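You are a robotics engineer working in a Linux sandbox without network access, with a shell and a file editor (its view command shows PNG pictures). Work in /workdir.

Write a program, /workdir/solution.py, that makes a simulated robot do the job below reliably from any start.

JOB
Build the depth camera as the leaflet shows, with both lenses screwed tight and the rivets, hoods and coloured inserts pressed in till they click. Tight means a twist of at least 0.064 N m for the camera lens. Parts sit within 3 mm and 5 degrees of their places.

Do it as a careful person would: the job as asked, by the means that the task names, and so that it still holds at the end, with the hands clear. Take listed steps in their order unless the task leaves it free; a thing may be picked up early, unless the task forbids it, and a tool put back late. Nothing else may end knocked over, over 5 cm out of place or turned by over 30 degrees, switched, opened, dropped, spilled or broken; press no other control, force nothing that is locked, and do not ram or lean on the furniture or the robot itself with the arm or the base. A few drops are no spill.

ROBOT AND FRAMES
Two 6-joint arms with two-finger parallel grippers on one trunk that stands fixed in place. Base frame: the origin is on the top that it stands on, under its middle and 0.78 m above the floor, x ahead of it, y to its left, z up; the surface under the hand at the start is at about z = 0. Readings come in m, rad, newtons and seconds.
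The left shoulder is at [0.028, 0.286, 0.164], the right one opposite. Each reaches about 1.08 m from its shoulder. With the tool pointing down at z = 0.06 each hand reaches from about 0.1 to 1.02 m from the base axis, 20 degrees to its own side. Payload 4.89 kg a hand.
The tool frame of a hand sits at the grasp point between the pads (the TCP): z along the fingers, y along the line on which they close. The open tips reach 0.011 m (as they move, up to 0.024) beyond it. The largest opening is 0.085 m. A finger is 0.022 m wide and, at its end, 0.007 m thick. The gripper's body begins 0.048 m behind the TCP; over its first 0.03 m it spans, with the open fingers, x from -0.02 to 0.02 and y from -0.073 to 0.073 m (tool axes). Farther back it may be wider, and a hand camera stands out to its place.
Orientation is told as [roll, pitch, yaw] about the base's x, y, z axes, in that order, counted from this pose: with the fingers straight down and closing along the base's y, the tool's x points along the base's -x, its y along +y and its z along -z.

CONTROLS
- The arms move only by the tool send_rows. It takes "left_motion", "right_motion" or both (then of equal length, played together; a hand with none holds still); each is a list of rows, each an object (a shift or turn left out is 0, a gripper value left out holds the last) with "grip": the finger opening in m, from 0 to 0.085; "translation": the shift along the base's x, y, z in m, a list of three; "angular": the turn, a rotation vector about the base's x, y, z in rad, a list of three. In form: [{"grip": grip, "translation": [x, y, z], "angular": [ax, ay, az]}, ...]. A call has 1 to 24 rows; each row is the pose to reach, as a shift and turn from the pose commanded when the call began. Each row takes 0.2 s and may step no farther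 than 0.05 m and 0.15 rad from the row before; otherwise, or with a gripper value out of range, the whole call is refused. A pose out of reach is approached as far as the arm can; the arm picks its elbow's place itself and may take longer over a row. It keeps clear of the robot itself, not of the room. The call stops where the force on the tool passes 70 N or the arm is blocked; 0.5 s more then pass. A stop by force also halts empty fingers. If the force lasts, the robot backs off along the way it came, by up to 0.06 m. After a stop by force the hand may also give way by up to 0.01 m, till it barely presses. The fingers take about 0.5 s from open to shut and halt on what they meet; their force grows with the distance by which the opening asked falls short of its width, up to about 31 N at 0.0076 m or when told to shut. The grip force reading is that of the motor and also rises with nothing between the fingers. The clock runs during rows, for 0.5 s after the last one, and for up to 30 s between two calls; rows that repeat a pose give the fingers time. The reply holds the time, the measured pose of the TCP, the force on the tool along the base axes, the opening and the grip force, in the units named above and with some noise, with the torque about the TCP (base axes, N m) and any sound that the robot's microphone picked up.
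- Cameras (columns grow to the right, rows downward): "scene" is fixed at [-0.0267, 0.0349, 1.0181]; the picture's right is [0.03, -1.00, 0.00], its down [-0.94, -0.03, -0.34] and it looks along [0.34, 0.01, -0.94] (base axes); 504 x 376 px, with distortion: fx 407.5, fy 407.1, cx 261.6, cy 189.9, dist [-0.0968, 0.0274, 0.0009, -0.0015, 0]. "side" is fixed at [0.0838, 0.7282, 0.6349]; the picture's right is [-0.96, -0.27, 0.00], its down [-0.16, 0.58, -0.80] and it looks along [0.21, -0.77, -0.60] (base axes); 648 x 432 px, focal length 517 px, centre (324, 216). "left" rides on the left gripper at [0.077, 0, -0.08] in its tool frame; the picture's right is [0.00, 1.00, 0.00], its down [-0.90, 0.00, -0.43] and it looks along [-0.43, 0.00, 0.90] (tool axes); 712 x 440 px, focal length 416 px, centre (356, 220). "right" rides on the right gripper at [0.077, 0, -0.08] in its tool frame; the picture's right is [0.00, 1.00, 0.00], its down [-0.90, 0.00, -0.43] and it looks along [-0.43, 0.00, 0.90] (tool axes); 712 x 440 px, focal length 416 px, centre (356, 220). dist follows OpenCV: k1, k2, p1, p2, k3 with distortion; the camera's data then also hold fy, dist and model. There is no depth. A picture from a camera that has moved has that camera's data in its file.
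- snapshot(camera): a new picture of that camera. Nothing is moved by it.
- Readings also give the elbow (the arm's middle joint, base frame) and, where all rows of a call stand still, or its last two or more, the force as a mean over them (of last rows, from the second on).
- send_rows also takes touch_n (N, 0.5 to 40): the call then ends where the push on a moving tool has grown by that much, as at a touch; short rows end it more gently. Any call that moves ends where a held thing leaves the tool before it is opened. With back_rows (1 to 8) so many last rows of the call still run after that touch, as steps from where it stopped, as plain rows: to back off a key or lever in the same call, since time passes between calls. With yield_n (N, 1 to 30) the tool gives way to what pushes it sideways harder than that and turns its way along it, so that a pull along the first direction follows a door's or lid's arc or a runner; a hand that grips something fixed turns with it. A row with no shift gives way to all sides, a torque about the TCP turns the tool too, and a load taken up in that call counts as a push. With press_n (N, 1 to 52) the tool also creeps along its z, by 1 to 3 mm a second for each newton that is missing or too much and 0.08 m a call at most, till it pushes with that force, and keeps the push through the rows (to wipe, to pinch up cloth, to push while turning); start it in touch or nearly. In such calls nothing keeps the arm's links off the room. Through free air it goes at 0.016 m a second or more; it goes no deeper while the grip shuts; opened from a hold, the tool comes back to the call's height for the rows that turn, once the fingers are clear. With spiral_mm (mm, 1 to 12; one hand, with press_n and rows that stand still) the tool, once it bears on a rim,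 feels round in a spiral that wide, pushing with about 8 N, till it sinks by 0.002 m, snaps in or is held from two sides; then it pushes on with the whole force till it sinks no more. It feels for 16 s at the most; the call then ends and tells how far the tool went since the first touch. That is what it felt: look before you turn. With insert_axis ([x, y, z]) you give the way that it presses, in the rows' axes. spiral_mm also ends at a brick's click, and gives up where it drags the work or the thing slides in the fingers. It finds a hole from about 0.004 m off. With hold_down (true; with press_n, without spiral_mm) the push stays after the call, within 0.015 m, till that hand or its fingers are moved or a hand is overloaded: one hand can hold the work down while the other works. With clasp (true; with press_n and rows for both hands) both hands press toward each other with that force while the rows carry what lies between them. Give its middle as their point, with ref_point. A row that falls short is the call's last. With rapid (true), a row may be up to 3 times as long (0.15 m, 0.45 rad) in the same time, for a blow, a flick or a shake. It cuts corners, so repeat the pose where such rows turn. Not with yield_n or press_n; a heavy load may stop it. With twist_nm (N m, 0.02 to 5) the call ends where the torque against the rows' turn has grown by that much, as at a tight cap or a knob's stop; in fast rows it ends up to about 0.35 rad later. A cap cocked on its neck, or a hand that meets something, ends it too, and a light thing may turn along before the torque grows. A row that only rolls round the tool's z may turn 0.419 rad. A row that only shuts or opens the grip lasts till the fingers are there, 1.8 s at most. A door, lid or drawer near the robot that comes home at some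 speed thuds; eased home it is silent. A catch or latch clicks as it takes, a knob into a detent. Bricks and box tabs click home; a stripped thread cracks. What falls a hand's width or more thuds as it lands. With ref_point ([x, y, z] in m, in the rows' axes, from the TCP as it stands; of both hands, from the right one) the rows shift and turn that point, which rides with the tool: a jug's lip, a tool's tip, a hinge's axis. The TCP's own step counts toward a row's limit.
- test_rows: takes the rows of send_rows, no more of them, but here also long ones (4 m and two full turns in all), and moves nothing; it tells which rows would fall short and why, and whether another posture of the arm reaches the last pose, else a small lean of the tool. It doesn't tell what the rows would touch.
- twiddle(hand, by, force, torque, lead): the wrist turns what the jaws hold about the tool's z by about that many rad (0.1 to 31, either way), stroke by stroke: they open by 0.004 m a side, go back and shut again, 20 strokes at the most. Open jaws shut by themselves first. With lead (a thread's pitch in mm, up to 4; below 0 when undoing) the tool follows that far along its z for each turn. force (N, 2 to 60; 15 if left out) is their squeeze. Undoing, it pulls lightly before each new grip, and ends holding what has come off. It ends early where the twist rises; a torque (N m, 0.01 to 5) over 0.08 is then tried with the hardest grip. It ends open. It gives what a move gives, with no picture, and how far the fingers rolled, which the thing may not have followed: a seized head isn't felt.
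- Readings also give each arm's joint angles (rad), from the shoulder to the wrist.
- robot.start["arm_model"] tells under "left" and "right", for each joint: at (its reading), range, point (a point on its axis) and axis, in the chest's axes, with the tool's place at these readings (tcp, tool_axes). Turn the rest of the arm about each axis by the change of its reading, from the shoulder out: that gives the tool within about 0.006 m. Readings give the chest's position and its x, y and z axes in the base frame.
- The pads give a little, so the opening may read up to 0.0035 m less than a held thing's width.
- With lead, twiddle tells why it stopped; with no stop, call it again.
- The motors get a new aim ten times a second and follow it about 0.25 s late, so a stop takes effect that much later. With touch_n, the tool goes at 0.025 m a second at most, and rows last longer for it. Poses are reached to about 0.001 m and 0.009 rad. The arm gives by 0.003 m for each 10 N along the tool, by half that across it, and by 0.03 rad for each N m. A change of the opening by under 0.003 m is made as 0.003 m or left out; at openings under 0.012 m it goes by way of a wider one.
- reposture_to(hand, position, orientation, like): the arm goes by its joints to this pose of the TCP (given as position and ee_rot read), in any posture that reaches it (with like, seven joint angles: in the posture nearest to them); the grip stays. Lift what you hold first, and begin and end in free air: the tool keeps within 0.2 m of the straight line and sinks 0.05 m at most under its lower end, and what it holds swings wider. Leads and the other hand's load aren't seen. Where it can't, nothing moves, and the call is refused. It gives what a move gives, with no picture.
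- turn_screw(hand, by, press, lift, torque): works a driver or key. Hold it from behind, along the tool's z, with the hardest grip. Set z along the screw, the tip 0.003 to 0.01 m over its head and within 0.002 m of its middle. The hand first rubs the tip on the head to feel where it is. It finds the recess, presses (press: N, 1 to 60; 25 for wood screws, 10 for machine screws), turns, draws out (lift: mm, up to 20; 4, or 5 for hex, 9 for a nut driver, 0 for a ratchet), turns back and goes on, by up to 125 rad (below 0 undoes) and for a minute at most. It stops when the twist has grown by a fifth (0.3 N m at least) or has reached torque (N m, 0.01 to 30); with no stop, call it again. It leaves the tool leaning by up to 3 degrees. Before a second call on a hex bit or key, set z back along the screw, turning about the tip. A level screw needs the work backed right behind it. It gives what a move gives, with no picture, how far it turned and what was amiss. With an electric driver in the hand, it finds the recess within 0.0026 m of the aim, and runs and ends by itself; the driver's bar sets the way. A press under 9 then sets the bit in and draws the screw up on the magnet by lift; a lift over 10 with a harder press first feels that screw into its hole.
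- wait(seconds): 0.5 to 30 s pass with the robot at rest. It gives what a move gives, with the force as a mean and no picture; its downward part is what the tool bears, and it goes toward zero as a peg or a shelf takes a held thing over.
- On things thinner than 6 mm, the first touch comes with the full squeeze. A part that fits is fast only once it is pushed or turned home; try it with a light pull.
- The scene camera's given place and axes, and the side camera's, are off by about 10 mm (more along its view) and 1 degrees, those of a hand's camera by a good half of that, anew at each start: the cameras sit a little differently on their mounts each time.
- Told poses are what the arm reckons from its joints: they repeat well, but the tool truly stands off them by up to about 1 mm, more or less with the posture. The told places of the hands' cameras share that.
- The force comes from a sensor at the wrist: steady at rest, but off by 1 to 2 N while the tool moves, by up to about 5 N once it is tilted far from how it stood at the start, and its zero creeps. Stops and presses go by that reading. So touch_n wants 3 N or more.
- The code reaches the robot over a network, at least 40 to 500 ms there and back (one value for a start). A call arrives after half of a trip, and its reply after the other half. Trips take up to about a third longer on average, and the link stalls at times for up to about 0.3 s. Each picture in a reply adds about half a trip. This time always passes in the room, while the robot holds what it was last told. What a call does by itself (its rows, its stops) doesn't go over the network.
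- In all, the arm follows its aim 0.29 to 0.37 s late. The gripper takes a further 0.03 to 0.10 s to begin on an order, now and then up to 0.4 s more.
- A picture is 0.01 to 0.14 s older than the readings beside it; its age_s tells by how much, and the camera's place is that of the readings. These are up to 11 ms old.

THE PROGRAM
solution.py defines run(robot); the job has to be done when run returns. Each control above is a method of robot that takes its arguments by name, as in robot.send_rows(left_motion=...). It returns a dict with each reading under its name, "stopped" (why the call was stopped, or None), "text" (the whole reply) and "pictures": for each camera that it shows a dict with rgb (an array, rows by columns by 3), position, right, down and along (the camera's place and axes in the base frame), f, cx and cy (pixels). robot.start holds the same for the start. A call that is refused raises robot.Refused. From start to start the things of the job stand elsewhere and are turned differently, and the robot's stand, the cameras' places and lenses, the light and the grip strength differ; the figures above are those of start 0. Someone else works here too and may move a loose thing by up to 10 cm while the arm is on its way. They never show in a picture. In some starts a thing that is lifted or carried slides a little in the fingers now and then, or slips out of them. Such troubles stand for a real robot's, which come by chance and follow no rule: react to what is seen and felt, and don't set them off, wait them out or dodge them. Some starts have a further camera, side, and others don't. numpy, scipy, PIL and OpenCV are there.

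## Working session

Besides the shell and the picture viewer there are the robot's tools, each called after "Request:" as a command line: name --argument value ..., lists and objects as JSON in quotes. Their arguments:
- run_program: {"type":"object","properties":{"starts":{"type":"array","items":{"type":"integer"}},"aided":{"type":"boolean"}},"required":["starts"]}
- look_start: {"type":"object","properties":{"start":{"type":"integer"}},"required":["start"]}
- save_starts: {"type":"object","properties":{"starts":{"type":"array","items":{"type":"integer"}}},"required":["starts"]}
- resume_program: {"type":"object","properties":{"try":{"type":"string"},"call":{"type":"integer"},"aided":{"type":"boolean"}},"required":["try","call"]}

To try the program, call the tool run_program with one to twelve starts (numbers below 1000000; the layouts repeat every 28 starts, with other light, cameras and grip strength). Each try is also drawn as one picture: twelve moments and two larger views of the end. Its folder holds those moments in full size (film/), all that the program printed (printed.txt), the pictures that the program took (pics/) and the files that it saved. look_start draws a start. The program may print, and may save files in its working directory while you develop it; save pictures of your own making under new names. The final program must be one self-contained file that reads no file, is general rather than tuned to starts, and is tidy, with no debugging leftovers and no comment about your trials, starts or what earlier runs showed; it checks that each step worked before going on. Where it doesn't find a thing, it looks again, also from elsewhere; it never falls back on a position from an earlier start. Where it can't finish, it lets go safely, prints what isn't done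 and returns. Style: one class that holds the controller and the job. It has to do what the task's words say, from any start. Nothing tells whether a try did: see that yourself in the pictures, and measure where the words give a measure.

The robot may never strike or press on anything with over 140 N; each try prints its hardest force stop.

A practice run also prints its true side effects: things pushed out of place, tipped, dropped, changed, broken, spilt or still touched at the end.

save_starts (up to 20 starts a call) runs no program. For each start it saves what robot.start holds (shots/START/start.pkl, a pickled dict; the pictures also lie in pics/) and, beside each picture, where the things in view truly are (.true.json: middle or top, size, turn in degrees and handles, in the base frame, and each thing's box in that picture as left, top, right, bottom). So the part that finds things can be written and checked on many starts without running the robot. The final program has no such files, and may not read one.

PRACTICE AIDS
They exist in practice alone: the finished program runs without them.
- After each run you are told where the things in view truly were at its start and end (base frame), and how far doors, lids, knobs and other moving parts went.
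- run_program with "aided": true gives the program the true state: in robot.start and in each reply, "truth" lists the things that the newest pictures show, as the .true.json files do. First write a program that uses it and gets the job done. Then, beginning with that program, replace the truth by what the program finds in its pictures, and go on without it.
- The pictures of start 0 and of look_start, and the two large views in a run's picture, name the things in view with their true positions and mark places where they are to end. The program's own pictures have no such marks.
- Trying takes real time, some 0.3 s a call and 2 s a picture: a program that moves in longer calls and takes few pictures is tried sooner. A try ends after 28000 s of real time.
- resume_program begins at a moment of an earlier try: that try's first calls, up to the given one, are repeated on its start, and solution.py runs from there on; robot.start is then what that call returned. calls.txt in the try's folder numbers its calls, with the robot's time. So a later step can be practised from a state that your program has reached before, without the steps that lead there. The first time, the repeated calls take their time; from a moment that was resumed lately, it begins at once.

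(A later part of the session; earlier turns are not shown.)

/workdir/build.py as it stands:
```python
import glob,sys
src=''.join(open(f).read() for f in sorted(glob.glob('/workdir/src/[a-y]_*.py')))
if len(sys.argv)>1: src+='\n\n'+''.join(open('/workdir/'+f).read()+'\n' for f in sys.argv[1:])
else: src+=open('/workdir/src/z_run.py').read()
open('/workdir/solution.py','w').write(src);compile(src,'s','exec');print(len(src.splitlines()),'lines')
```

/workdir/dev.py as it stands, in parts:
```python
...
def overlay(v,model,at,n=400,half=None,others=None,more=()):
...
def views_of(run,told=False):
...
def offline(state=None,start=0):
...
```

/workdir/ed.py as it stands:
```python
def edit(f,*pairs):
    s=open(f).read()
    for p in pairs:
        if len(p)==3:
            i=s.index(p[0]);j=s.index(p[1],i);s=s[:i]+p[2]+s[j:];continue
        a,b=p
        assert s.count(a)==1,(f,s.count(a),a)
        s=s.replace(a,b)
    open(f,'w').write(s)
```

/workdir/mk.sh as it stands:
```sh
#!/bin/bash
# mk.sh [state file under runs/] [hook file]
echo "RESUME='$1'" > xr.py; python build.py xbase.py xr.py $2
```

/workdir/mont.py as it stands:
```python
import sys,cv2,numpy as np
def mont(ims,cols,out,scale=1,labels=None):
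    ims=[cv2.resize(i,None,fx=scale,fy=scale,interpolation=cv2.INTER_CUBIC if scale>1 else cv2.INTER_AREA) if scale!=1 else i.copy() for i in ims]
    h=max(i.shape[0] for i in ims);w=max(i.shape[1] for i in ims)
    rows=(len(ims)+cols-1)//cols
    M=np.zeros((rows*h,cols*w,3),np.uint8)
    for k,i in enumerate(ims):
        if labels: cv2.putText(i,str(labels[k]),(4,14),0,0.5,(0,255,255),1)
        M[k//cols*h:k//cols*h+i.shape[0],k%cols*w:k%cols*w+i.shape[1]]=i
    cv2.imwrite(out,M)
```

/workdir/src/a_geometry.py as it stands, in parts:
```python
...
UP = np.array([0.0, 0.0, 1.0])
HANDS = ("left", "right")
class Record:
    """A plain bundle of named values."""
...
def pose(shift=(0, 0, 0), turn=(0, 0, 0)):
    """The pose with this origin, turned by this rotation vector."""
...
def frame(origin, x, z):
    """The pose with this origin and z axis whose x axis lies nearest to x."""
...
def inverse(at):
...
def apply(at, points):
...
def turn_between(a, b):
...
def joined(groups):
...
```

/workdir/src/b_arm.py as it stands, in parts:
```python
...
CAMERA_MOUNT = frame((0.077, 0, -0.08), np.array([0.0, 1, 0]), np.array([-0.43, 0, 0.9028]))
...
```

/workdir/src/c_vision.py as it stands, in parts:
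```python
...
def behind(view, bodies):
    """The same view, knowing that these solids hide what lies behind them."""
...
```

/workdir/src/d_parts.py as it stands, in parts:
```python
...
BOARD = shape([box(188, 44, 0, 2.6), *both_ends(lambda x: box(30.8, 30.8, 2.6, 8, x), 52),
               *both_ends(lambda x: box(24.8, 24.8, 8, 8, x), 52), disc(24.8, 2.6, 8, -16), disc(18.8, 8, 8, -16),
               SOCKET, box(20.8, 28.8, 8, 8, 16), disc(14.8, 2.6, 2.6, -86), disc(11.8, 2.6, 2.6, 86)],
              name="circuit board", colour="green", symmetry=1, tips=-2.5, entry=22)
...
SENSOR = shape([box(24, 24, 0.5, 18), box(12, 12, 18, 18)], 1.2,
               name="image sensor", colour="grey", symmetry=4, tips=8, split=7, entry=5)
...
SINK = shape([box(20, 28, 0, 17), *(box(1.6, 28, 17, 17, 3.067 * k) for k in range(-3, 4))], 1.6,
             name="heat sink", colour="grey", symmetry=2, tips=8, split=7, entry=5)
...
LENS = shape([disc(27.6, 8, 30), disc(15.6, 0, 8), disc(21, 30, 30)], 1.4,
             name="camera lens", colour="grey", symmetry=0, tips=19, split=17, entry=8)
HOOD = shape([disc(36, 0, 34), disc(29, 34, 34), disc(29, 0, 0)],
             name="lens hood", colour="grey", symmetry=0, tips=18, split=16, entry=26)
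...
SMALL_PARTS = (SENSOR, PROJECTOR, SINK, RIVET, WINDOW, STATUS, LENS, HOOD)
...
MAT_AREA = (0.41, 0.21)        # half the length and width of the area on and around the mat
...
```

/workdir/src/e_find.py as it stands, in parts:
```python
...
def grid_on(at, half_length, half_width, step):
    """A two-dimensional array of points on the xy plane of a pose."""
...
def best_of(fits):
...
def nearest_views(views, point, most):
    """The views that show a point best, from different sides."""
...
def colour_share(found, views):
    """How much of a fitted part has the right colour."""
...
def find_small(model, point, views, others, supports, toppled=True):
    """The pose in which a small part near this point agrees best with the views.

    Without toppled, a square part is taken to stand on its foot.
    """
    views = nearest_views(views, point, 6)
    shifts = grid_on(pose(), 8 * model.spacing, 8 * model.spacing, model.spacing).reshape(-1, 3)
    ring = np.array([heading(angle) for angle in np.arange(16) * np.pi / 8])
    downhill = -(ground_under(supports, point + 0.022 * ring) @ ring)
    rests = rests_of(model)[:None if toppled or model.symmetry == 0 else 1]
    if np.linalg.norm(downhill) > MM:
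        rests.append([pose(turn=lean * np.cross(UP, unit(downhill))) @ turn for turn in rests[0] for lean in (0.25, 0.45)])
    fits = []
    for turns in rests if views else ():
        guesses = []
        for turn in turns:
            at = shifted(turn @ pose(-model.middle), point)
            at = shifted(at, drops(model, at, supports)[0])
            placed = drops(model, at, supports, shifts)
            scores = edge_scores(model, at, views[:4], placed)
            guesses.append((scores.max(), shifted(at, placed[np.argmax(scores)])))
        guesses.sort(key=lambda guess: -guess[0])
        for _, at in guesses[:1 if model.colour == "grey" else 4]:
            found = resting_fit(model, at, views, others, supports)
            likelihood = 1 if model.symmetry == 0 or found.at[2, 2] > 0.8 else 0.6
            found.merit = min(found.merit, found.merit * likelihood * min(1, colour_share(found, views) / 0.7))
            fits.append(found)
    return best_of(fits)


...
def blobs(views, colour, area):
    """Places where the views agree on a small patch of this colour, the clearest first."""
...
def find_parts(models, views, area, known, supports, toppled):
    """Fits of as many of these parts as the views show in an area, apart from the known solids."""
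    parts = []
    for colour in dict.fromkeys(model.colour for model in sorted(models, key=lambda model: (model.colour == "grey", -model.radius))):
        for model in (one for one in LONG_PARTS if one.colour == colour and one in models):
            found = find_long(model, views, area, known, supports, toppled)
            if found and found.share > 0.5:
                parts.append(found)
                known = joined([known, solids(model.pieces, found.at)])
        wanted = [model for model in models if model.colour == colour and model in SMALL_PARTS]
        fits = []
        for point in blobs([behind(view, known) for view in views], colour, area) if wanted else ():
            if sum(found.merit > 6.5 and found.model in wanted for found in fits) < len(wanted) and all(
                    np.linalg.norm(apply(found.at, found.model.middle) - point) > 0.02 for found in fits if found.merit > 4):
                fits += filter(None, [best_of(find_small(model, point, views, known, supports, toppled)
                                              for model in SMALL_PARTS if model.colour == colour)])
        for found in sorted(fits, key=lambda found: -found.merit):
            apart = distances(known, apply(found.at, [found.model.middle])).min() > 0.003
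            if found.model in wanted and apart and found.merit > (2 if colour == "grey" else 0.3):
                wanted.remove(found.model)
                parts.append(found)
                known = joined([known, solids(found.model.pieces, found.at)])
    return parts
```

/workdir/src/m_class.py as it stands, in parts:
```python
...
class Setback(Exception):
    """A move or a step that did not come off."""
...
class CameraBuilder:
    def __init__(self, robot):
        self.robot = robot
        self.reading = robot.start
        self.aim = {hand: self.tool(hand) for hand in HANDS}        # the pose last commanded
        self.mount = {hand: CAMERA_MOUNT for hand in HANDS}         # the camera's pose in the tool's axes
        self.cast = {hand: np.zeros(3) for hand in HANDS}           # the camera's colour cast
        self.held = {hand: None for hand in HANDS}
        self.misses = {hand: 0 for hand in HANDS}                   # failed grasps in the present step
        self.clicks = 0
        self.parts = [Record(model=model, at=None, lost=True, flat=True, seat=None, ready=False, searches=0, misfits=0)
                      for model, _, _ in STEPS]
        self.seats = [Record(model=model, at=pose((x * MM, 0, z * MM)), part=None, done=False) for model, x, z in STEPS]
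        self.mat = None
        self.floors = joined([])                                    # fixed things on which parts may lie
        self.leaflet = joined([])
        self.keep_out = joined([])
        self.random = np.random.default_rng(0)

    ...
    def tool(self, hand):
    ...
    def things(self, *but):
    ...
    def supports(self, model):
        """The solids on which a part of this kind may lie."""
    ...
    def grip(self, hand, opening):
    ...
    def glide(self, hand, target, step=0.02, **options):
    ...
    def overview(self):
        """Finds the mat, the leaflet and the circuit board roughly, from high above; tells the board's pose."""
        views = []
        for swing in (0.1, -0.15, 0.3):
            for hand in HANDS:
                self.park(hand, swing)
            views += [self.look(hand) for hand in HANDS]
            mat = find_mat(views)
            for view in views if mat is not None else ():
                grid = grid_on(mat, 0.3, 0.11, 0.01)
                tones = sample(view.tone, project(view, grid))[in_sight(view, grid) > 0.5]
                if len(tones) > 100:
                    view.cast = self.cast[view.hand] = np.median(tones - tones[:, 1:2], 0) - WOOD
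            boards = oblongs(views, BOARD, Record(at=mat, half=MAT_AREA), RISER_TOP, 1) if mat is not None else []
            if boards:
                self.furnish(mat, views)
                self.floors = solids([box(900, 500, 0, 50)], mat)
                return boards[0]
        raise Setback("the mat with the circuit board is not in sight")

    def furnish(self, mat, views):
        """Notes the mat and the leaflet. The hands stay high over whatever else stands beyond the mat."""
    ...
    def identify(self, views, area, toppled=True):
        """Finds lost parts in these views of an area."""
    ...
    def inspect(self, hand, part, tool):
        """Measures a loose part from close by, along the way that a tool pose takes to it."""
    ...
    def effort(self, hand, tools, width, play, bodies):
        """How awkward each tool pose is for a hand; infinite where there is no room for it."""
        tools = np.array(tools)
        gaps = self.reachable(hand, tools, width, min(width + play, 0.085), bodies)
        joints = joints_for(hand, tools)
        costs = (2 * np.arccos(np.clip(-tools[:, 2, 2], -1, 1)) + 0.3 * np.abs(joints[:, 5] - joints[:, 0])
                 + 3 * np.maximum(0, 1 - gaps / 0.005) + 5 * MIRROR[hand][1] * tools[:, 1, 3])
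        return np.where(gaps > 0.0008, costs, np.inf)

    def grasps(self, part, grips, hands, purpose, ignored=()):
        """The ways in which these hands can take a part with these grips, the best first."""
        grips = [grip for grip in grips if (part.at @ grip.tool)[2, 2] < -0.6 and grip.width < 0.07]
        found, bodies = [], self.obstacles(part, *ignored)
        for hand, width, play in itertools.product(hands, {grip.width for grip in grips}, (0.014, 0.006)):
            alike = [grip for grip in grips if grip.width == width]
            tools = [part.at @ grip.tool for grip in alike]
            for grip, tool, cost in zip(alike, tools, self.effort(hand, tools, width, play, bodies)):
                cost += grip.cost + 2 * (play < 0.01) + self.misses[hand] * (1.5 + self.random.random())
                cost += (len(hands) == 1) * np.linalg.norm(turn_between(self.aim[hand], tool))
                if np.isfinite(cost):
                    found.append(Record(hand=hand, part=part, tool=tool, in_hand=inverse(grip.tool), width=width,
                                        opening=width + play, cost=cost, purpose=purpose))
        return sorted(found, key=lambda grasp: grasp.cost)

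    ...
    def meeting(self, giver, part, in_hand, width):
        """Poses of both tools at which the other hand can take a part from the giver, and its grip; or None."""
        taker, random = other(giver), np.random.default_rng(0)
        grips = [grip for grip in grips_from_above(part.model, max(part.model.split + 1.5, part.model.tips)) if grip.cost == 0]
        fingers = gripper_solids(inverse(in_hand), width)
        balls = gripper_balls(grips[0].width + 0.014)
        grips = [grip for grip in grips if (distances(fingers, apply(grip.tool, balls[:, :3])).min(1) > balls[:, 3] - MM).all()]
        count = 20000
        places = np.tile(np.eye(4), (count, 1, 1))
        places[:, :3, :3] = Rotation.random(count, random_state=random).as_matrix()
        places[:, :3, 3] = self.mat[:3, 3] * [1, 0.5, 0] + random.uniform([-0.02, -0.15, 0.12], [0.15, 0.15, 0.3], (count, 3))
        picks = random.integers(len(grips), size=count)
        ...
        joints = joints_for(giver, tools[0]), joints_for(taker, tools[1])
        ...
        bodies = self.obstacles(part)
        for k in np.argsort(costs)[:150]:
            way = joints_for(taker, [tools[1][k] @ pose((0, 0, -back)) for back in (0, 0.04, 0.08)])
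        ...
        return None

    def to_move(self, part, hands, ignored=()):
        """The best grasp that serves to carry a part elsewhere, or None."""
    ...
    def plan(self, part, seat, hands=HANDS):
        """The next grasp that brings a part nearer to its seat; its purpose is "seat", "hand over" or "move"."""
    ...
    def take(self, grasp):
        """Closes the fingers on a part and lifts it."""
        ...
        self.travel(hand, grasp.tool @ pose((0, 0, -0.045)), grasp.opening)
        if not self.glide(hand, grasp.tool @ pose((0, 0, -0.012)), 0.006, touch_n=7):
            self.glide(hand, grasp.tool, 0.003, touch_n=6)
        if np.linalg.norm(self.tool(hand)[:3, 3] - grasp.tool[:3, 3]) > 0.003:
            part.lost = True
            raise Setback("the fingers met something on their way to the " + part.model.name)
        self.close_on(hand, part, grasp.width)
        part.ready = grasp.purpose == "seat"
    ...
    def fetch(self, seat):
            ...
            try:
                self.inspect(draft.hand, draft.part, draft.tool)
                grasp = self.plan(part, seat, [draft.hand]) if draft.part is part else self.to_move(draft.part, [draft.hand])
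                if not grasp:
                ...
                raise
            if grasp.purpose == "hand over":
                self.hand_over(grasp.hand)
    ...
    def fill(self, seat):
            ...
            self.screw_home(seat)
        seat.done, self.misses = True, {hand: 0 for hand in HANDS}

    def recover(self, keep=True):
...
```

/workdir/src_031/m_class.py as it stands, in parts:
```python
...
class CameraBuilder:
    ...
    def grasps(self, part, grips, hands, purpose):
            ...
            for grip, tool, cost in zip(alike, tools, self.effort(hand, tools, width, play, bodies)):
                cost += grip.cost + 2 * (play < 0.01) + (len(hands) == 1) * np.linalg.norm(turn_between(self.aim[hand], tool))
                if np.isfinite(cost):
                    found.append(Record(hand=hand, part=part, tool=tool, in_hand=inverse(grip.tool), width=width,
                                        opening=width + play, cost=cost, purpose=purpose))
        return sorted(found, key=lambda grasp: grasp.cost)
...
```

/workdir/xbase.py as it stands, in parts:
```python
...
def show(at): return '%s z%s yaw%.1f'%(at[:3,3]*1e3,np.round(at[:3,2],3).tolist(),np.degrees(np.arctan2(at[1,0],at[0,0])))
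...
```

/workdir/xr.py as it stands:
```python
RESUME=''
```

```bash
cd /workdir && cat > e1.py <<'E'
from ed import edit
edit('src/m_class.py',
("""        self.misses = {hand: 0 for hand in HANDS}                   # failed grasps in the present step
""","""        self.misses = []                                            # the grasps that failed in the present step
"""),
("""                cost += grip.cost + 2 * (play < 0.01) + self.misses[hand] * (1.5 + self.random.random())
                cost += (len(hands) == 1) * np.linalg.norm(turn_between(self.aim[hand], tool))
""","""                cost += grip.cost + 2 * (play < 0.01) + (len(hands) == 1) * np.linalg.norm(turn_between(self.aim[hand], tool))
                cost += sum(np.interp(np.linalg.norm(turn_between(miss.tool, tool)), [0, 0.6], [5, 1])
                            for miss in self.misses if miss.hand == hand)
"""),
("""            try:
                self.inspect(draft.hand""","""            if grasp.purpose == "hand over":""","""            self.misses.append(draft)       # till it has come off
            self.inspect(draft.hand, draft.part, draft.tool)
            self.misses.pop()
            grasp = self.plan(part, seat, [draft.hand]) if draft.part is part else self.to_move(draft.part, [draft.hand])
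            self.misses.append(grasp or draft)
            if not grasp:
                continue
            self.take(grasp)
            self.misses.pop()
"""),
("        seat.done, self.misses = True, {hand: 0 for hand in HANDS}\n","        seat.done, self.misses = True, []\n"),
("""        if not self.glide(hand, grasp.tool @ pose((0, 0, -0.012)), 0.006, touch_n=7):
            self.glide(hand, grasp.tool, 0.003, touch_n=6)
        if np.linalg.norm(self.tool(hand)[:3, 3] - grasp.tool[:3, 3]) > 0.003:
            part.lost = True
            raise Setback("the fingers met something on their way to the " + part.model.name)
""","""        stopped = (self.glide(hand, grasp.tool @ pose((0, 0, -0.012)), 0.006, touch_n=7)
                   or self.glide(hand, grasp.tool, 0.003, touch_n=6))
        if np.linalg.norm(self.tool(hand)[:3, 3] - grasp.tool[:3, 3]) > 0.003:
            part.lost = stopped != "out of reach"
            raise Setback("the fingers do not get to the " + part.model.name)
"""),
("                 + 3 * np.maximum(0, 1 - gaps / 0.005) + 5","                 + np.interp(gaps, [0, 0.0025, 0.005], [7, 1.5, 0]) + 5"),
("for k in np.argsort(costs)[:150]:","for k in np.argsort(costs)[:400]:"),
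("""        self.furnish(mat, views)
        for view in views:""","""        mat = frame(mat[:3, 3] * [1, 1, 0], mat[:3, 0], UP)
        self.furnish(mat, views)
        for view in views:"""),
)
E
python e1.py; grep -n "def frame" -A8 src/a_geometry.py; tail -12 runs/040_start22/log.txt | cut -c1-150 | head -0; grep -A3 "^849" runs/040_start22/log.txt | cut -c1-150
cat > t.py <<'E'
from dev import *
b=offline('040_start23/state_11.pkl');V=views_of('040_start23')
for v in V: v.cast=v.extra['cast'];v.mat=b.mat
pt=np.array([0.333,-0.425,0.014]);print(apply(inverse(b.mat),pt))
at=frame(pt-0.015*np.array([0,-1,0]),np.array([1.,0,0]),np.array([0,-1.,0]))
import itertools as I
rows=[]
groups=[[v for v in V if v.extra['tag']=='prep'][2:]]
S=[v for v in V if v.extra['tag']=='search' and v.n>600];print([v.n for v in S])
groups+=[S[:10],S[10:]]
known=joined([b.floors[1:],b.things()])
for G in groups:
    area=Record(at=b.mat,half=MAT_AREA)
    bl=blobs([behind(v,known) for v in G],'grey',area);print([round(np.linalg.norm(p-pt)*1e3) for p in bl])
    f=find_small(LENS,pt,G,known,b.supports(LENS));print(show(f.at),f.share,f.merit,colour_share(f,nearest_views(G,pt,6)))
    nv=nearest_views(G,pt,6);ims=[overlay(v,LENS,f.at,200,40) for v in nv]
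    while len(ims)<6: ims.append(ims[0]*0)
    rows.append(np.hstack(ims))
cv2.imwrite('view/a.png',np.vstack(rows))
E
python t.py
```

```text
35:def frame(origin, x, z):
36-    """The pose with this origin and z axis whose x axis lies nearest to x."""
37-    z = unit(z)
38-    x = unit(x - np.dot(x, z) * z)
39-    out = np.eye(4)
40-    out[:3] = np.column_stack([x, np.cross(z, x), z, origin])
41-    return out
42-
43-
849 1598   inspect r lens hood flat share 0.65 moved [-0.  -0.2  0.2] err[-0.3 -0.3  0.2] tilt 0/0
849 1598   take seat r cost 11.6 lean 0.40 open 36/50
860 1616    host cover 3 shares [0.66, 0.83] moved [-0.6  0.3 -0.8] err[-0.2  0.4 -1.2] tilt 0/0
860 1616    hold [0.1 0.  0.2] dip 0.0 after err[0.3 0.3 0.8] tilt 0/0
864 1625      cmd r {'touch_n': 4} [213.3 246.3  98.3] F [-1.5 -0.1  0.6] Mz -0.1  22  ;  
[0.36 0.04 0.01]
[683, 685, 687, 690, 692, 694, 696, 698, 700, 702, 705, 707, 709, 711, 713, 715, 717, 721, 723, 725, 727, 729, 732, 735]
[307, 565, 292, 498, 560, 9, 186, 391, 399, 439, 697, 143, 155, 509]
[ 331.31 -410.26   14.22] z[0.028, -1.0, -0.0] yaw2.7 0.4328509415153123 2.580781860632818 0.86445576
[11, 202, 492, 236, 300, 628, 326, 801, 433, 131, 351, 358, 183, 489]
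[ 332.62 -410.81   13.94] z[-0.011, -1.0, 0.0] yaw-3.9 0.540413097117378 5.057586332626087 0.83639175
[13, 210, 490, 371, 188, 304, 332, 630, 222, 207, 479, 807, 418, 527]
[ 333.09 -410.44   14.4 ] z[-0.016, -1.0, 0.0] yaw-2.6 0.5028590077148317 4.915886326854609 0.76592755
```

View /workdir/view/a.png

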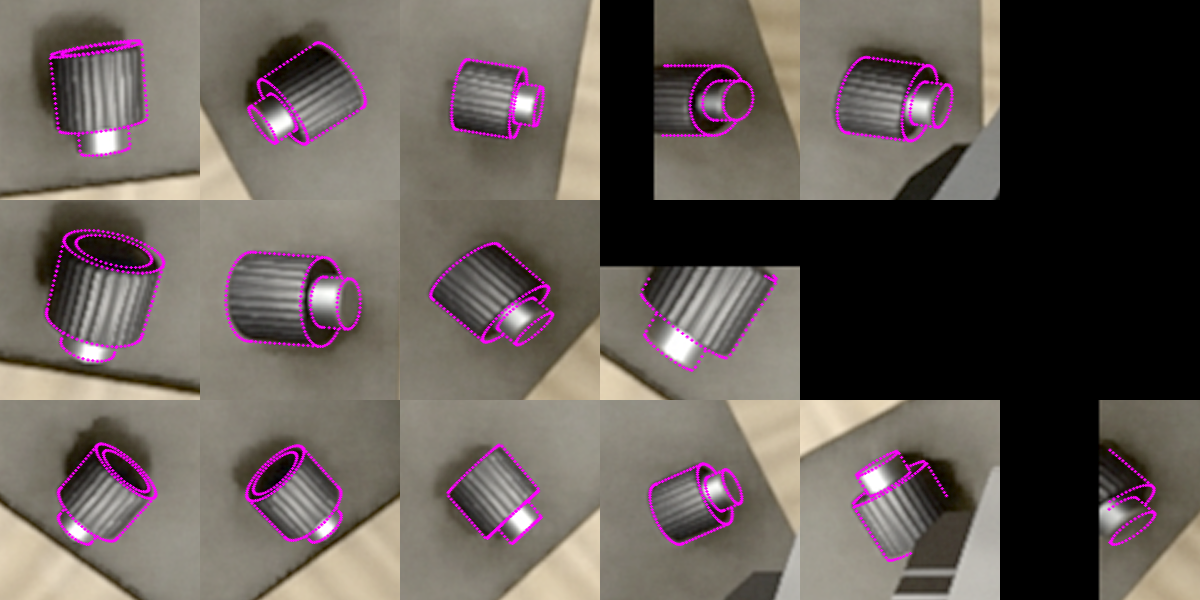

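```bash
cd /workdir && nproc && cat > treg.py <<'E'
from dev import *
import multiprocessing as mp
def one(run):
    b=offline(run+'/state_0.pkl');V=views_of(run)
    V=[v for v in V if v.extra['tag']=='prep']
    while len(V) and np.allclose(V[0].camera,V[0].tool@CAMERA_MOUNT): V=V[1:]
    for v in V: v.cast=v.extra['cast'];v.mat=b.mat
    T={}
    for v in V:
        for t in v.extra['truth']: T[(t['name'],)+tuple(np.round(t['centre'],2))]=t
    for p in b.parts:
        if p.model is not BOARD: p.at=None;p.lost=True
    t0=time.process_time();b.identify(V,Record(at=b.mat,half=MAT_AREA),toppled=False);out=[]
    for p in b.parts:
        if p.lost: out.append('LOST '+p.model.name);continue
        c=apply(p.at,p.model.middle);C=[t for t in T.values() if t['name']==p.model.name]
        if not C: continue
        t=min(C,key=lambda t:np.linalg.norm(c-t['centre']));e=np.linalg.norm(c-t['centre']);tl=np.degrees(np.arccos(np.clip(p.at[2,2],-1,1)))
        if e>0.004 or abs(tl-t['tilt'])>15: out.append('%s %.0fmm %.0f/%d'%(p.model.name,e*1e3,tl,t['tilt']))
    return '%s cpu %.0f %s'%(run,time.process_time()-t0,out)
runs=[f.split('/')[-2] for f in sorted(glob.glob('runs/0[3-9]*/views.pkl')) if os.path.exists(f.replace('views','state_0')) and f.split('/')[-2]>='035']
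with mp.Pool(int(sys.argv[1])) as P:
    for r in P.imap(one,runs): print(r,flush=True)
E
export OMP_NUM_THREADS=1 OPENBLAS_NUM_THREADS=1; time python treg.py $(nproc) 2>&1 | tail -20
```

```text
2
Still running in the background as job /tmp/bash_jobs.1000/95898ff61c26 (pid 2043).
```

```bash
cat /tmp/bash_jobs.1000/95898ff61c26/stdout /tmp/bash_jobs.1000/95898ff61c26/stderr | cut -c1-200; cd /workdir; ls runs/*/views.pkl | wc -l
```

```text
2
038_start12 cpu 76 []
038_start17 cpu 55 []
040_start1 cpu 74 []
040_start12 cpu 70 []
040_start21 cpu 65 []
040_start22 cpu 55 []
040_start23 cpu 78 ['LOST camera lens']
040_start24 cpu 55 []
040_start25 cpu 72 []
040_start26 cpu 55 []
040_start27 cpu 57 ['projector window 2mm 0/92']

real	12m4.550s
user	11m52.617s
sys	0m10.400s
27
```

```bash
cd /workdir && cat > e1.py <<'E'
from ed import edit
edit('src/e_find.py',
("    shifts = grid_on(pose(), 8 * model.spacing, 8 * model.spacing, model.spacing).reshape(-1, 3)\n",
"""    shifts = grid_on(pose(), 11 * model.spacing, 11 * model.spacing, model.spacing).reshape(-1, 3)
    shifts = shifts[np.linalg.norm(shifts, axis=1) < 11.5 * model.spacing]
"""),
('guesses[:1 if model.colour == "grey" else 4]','guesses[:2 if model.colour == "grey" else 4]'))
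edit('treg.py',("with mp.Pool","runs=[r for r in runs if len(sys.argv)<3 or r in sys.argv[2:]]\nwith mp.Pool"))
E
python e1.py; export OMP_NUM_THREADS=1 OPENBLAS_NUM_THREADS=1; time python treg.py 2 040_start23 040_start27 040_start22 040_start25 2>&1 | tail -20
```

```text
040_start22 cpu 79 []
040_start23 cpu 105 ['LOST camera lens']
040_start25 cpu 93 []
040_start27 cpu 70 ['projector window 2mm 0/92']
real	3m1.299s
user	5m44.438s
sys	0m8.926s
```

```bash
cd /workdir && cat > t.py <<'E'
from dev import *
b=offline('040_start23/state_11.pkl');V=views_of('040_start23')
for v in V: v.cast=v.extra['cast'];v.mat=b.mat
pt=np.array([0.333,-0.425,0.014])
S=[v for v in V if v.extra['tag']=='search' and v.n>600]
groups=[[v for v in V if v.extra['tag']=='prep'][2:],S[:10]]
known=joined([b.floors[1:],b.things()])
for G in groups:
    area=Record(at=b.mat,half=MAT_AREA)
    p=min(blobs([behind(v,known) for v in G],'grey',area),key=lambda p:np.linalg.norm(p-pt));print(p*1e3)
    for m in (LENS,HOOD,SENSOR,SINK):
      for top in (False,True):
        f=find_small(m,p,G,known,b.supports(LENS),top);print('  ',m.name,top,show(f.at),'%.2f %.2f'%(f.share,f.merit))
E
python t.py
```

```text
[ 339.41 -430.43   12.54]
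   camera lens False [ 331.31 -410.26   14.22] z[0.028, -1.0, -0.0] yaw2.6 0.43 2.60
   camera lens True [ 331.31 -410.26   14.22] z[0.028, -1.0, -0.0] yaw2.6 0.43 2.60
   lens hood False [ 353.73 -431.17   17.94] z[-0.985, 0.173, -0.0] yaw80.1 0.24 -3.92
   lens hood True [ 353.73 -431.17   17.94] z[-0.985, 0.173, -0.0] yaw80.1 0.24 -3.92
   image sensor False [ 332.2  -428.95   -0.61] z[0.0, -0.0, 1.0] yaw15.7 0.33 -0.78
   image sensor True [ 321.72 -426.21   12.08] z[0.969, -0.246, 0.0] yaw72.2 0.37 0.40
   heat sink False [ 329.73 -428.66    0.08] z[-0.0, 0.0, 1.0] yaw12.3 0.40 2.73
   heat sink True [ 329.73 -428.66    0.08] z[-0.0, 0.0, 1.0] yaw12.3 0.40 2.73
[ 337.4  -434.43   12.54]
   camera lens False [ 332.62 -410.8    13.94] z[-0.011, -1.0, 0.0] yaw-4.1 0.54 5.03
   camera lens True [ 332.62 -410.8    13.94] z[-0.011, -1.0, 0.0] yaw-4.1 0.54 5.03
   lens hood False [ 357.95 -437.72   17.56] z[-0.925, 0.38, -0.0] yaw-111.8 0.24 -3.28
   lens hood True [ 357.95 -437.72   17.56] z[-0.925, 0.38, -0.0] yaw-111.8 0.24 -3.28
   image sensor False [ 336.41 -433.52   -0.66] z[0.0, -0.0, 1.0] yaw-0.4 0.39 1.06
   image sensor True [ 323.34 -430.79   12.6 ] z[1.0, -0.018, 0.0] yaw8.6 0.47 1.71
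   heat sink False [ 329.27 -426.18    0.12] z[0.0, -0.0, 1.0] yaw-1.9 0.48 5.87
   heat sink True [ 329.27 -426.18    0.12] z[0.0, -0.0, 1.0] yaw-1.9 0.48 5.87
```

```bash
cd /workdir && grep -n "class Record" -A6 src/a_geometry.py; cat > e1.py <<'E'
from ed import edit
edit('src/e_find.py',
('guesses[:2 if model.colour == "grey" else 4]','guesses[:1 if model.colour == "grey" else 4]'),
("        fits = []\n        for point in blobs(","        for found in sorted(fits, key","""        fits, leaders = [], []
        for point in blobs([behind(view, known) for view in views], colour, area) if wanted else ():
            taken = any(np.linalg.norm(apply(one.at, one.model.middle) - point) < 0.02 for one in leaders if one.merit > 4)
            if not taken and sum(one.merit > 6.5 for one in leaders) < len(wanted):
                here = [find_small(model, point, views, known, supports, toppled) for model in SMALL_PARTS if model in wanted]
                fits += filter(None, here)
                leaders += filter(None, [best_of(here)])
"""))
E
python e1.py; export OMP_NUM_THREADS=1 OPENBLAS_NUM_THREADS=1; time python treg.py 2 040_start23 040_start27 040_start22 040_start25 040_start1 040_start12 040_start21 040_start24 040_start26 038_start17 2>&1 | tail -20
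```

```text
18:class Record:
19-    """A plain bundle of named values."""
20-
21-    def __init__(self, **fields):
22-        vars(self).update(fields)
23-
24-
038_start17 cpu 71 []
040_start1 cpu 97 []
040_start12 cpu 98 []
040_start21 cpu 101 []
040_start22 cpu 81 []
040_start23 cpu 109 []
040_start24 cpu 78 []
040_start25 cpu 100 []
040_start26 cpu 66 []
040_start27 cpu 74 ['projector window 2mm 0/92']
real	8m14.605s
user	14m33.664s
sys	0m11.890s
```

```bash
cd /workdir && ./mk.sh && python names.py && rm -f runs/03*/views.pkl
```

```text
2019 lines
undefined hook run
unused persistent_id
unused persistent_load
attrs? set()
```

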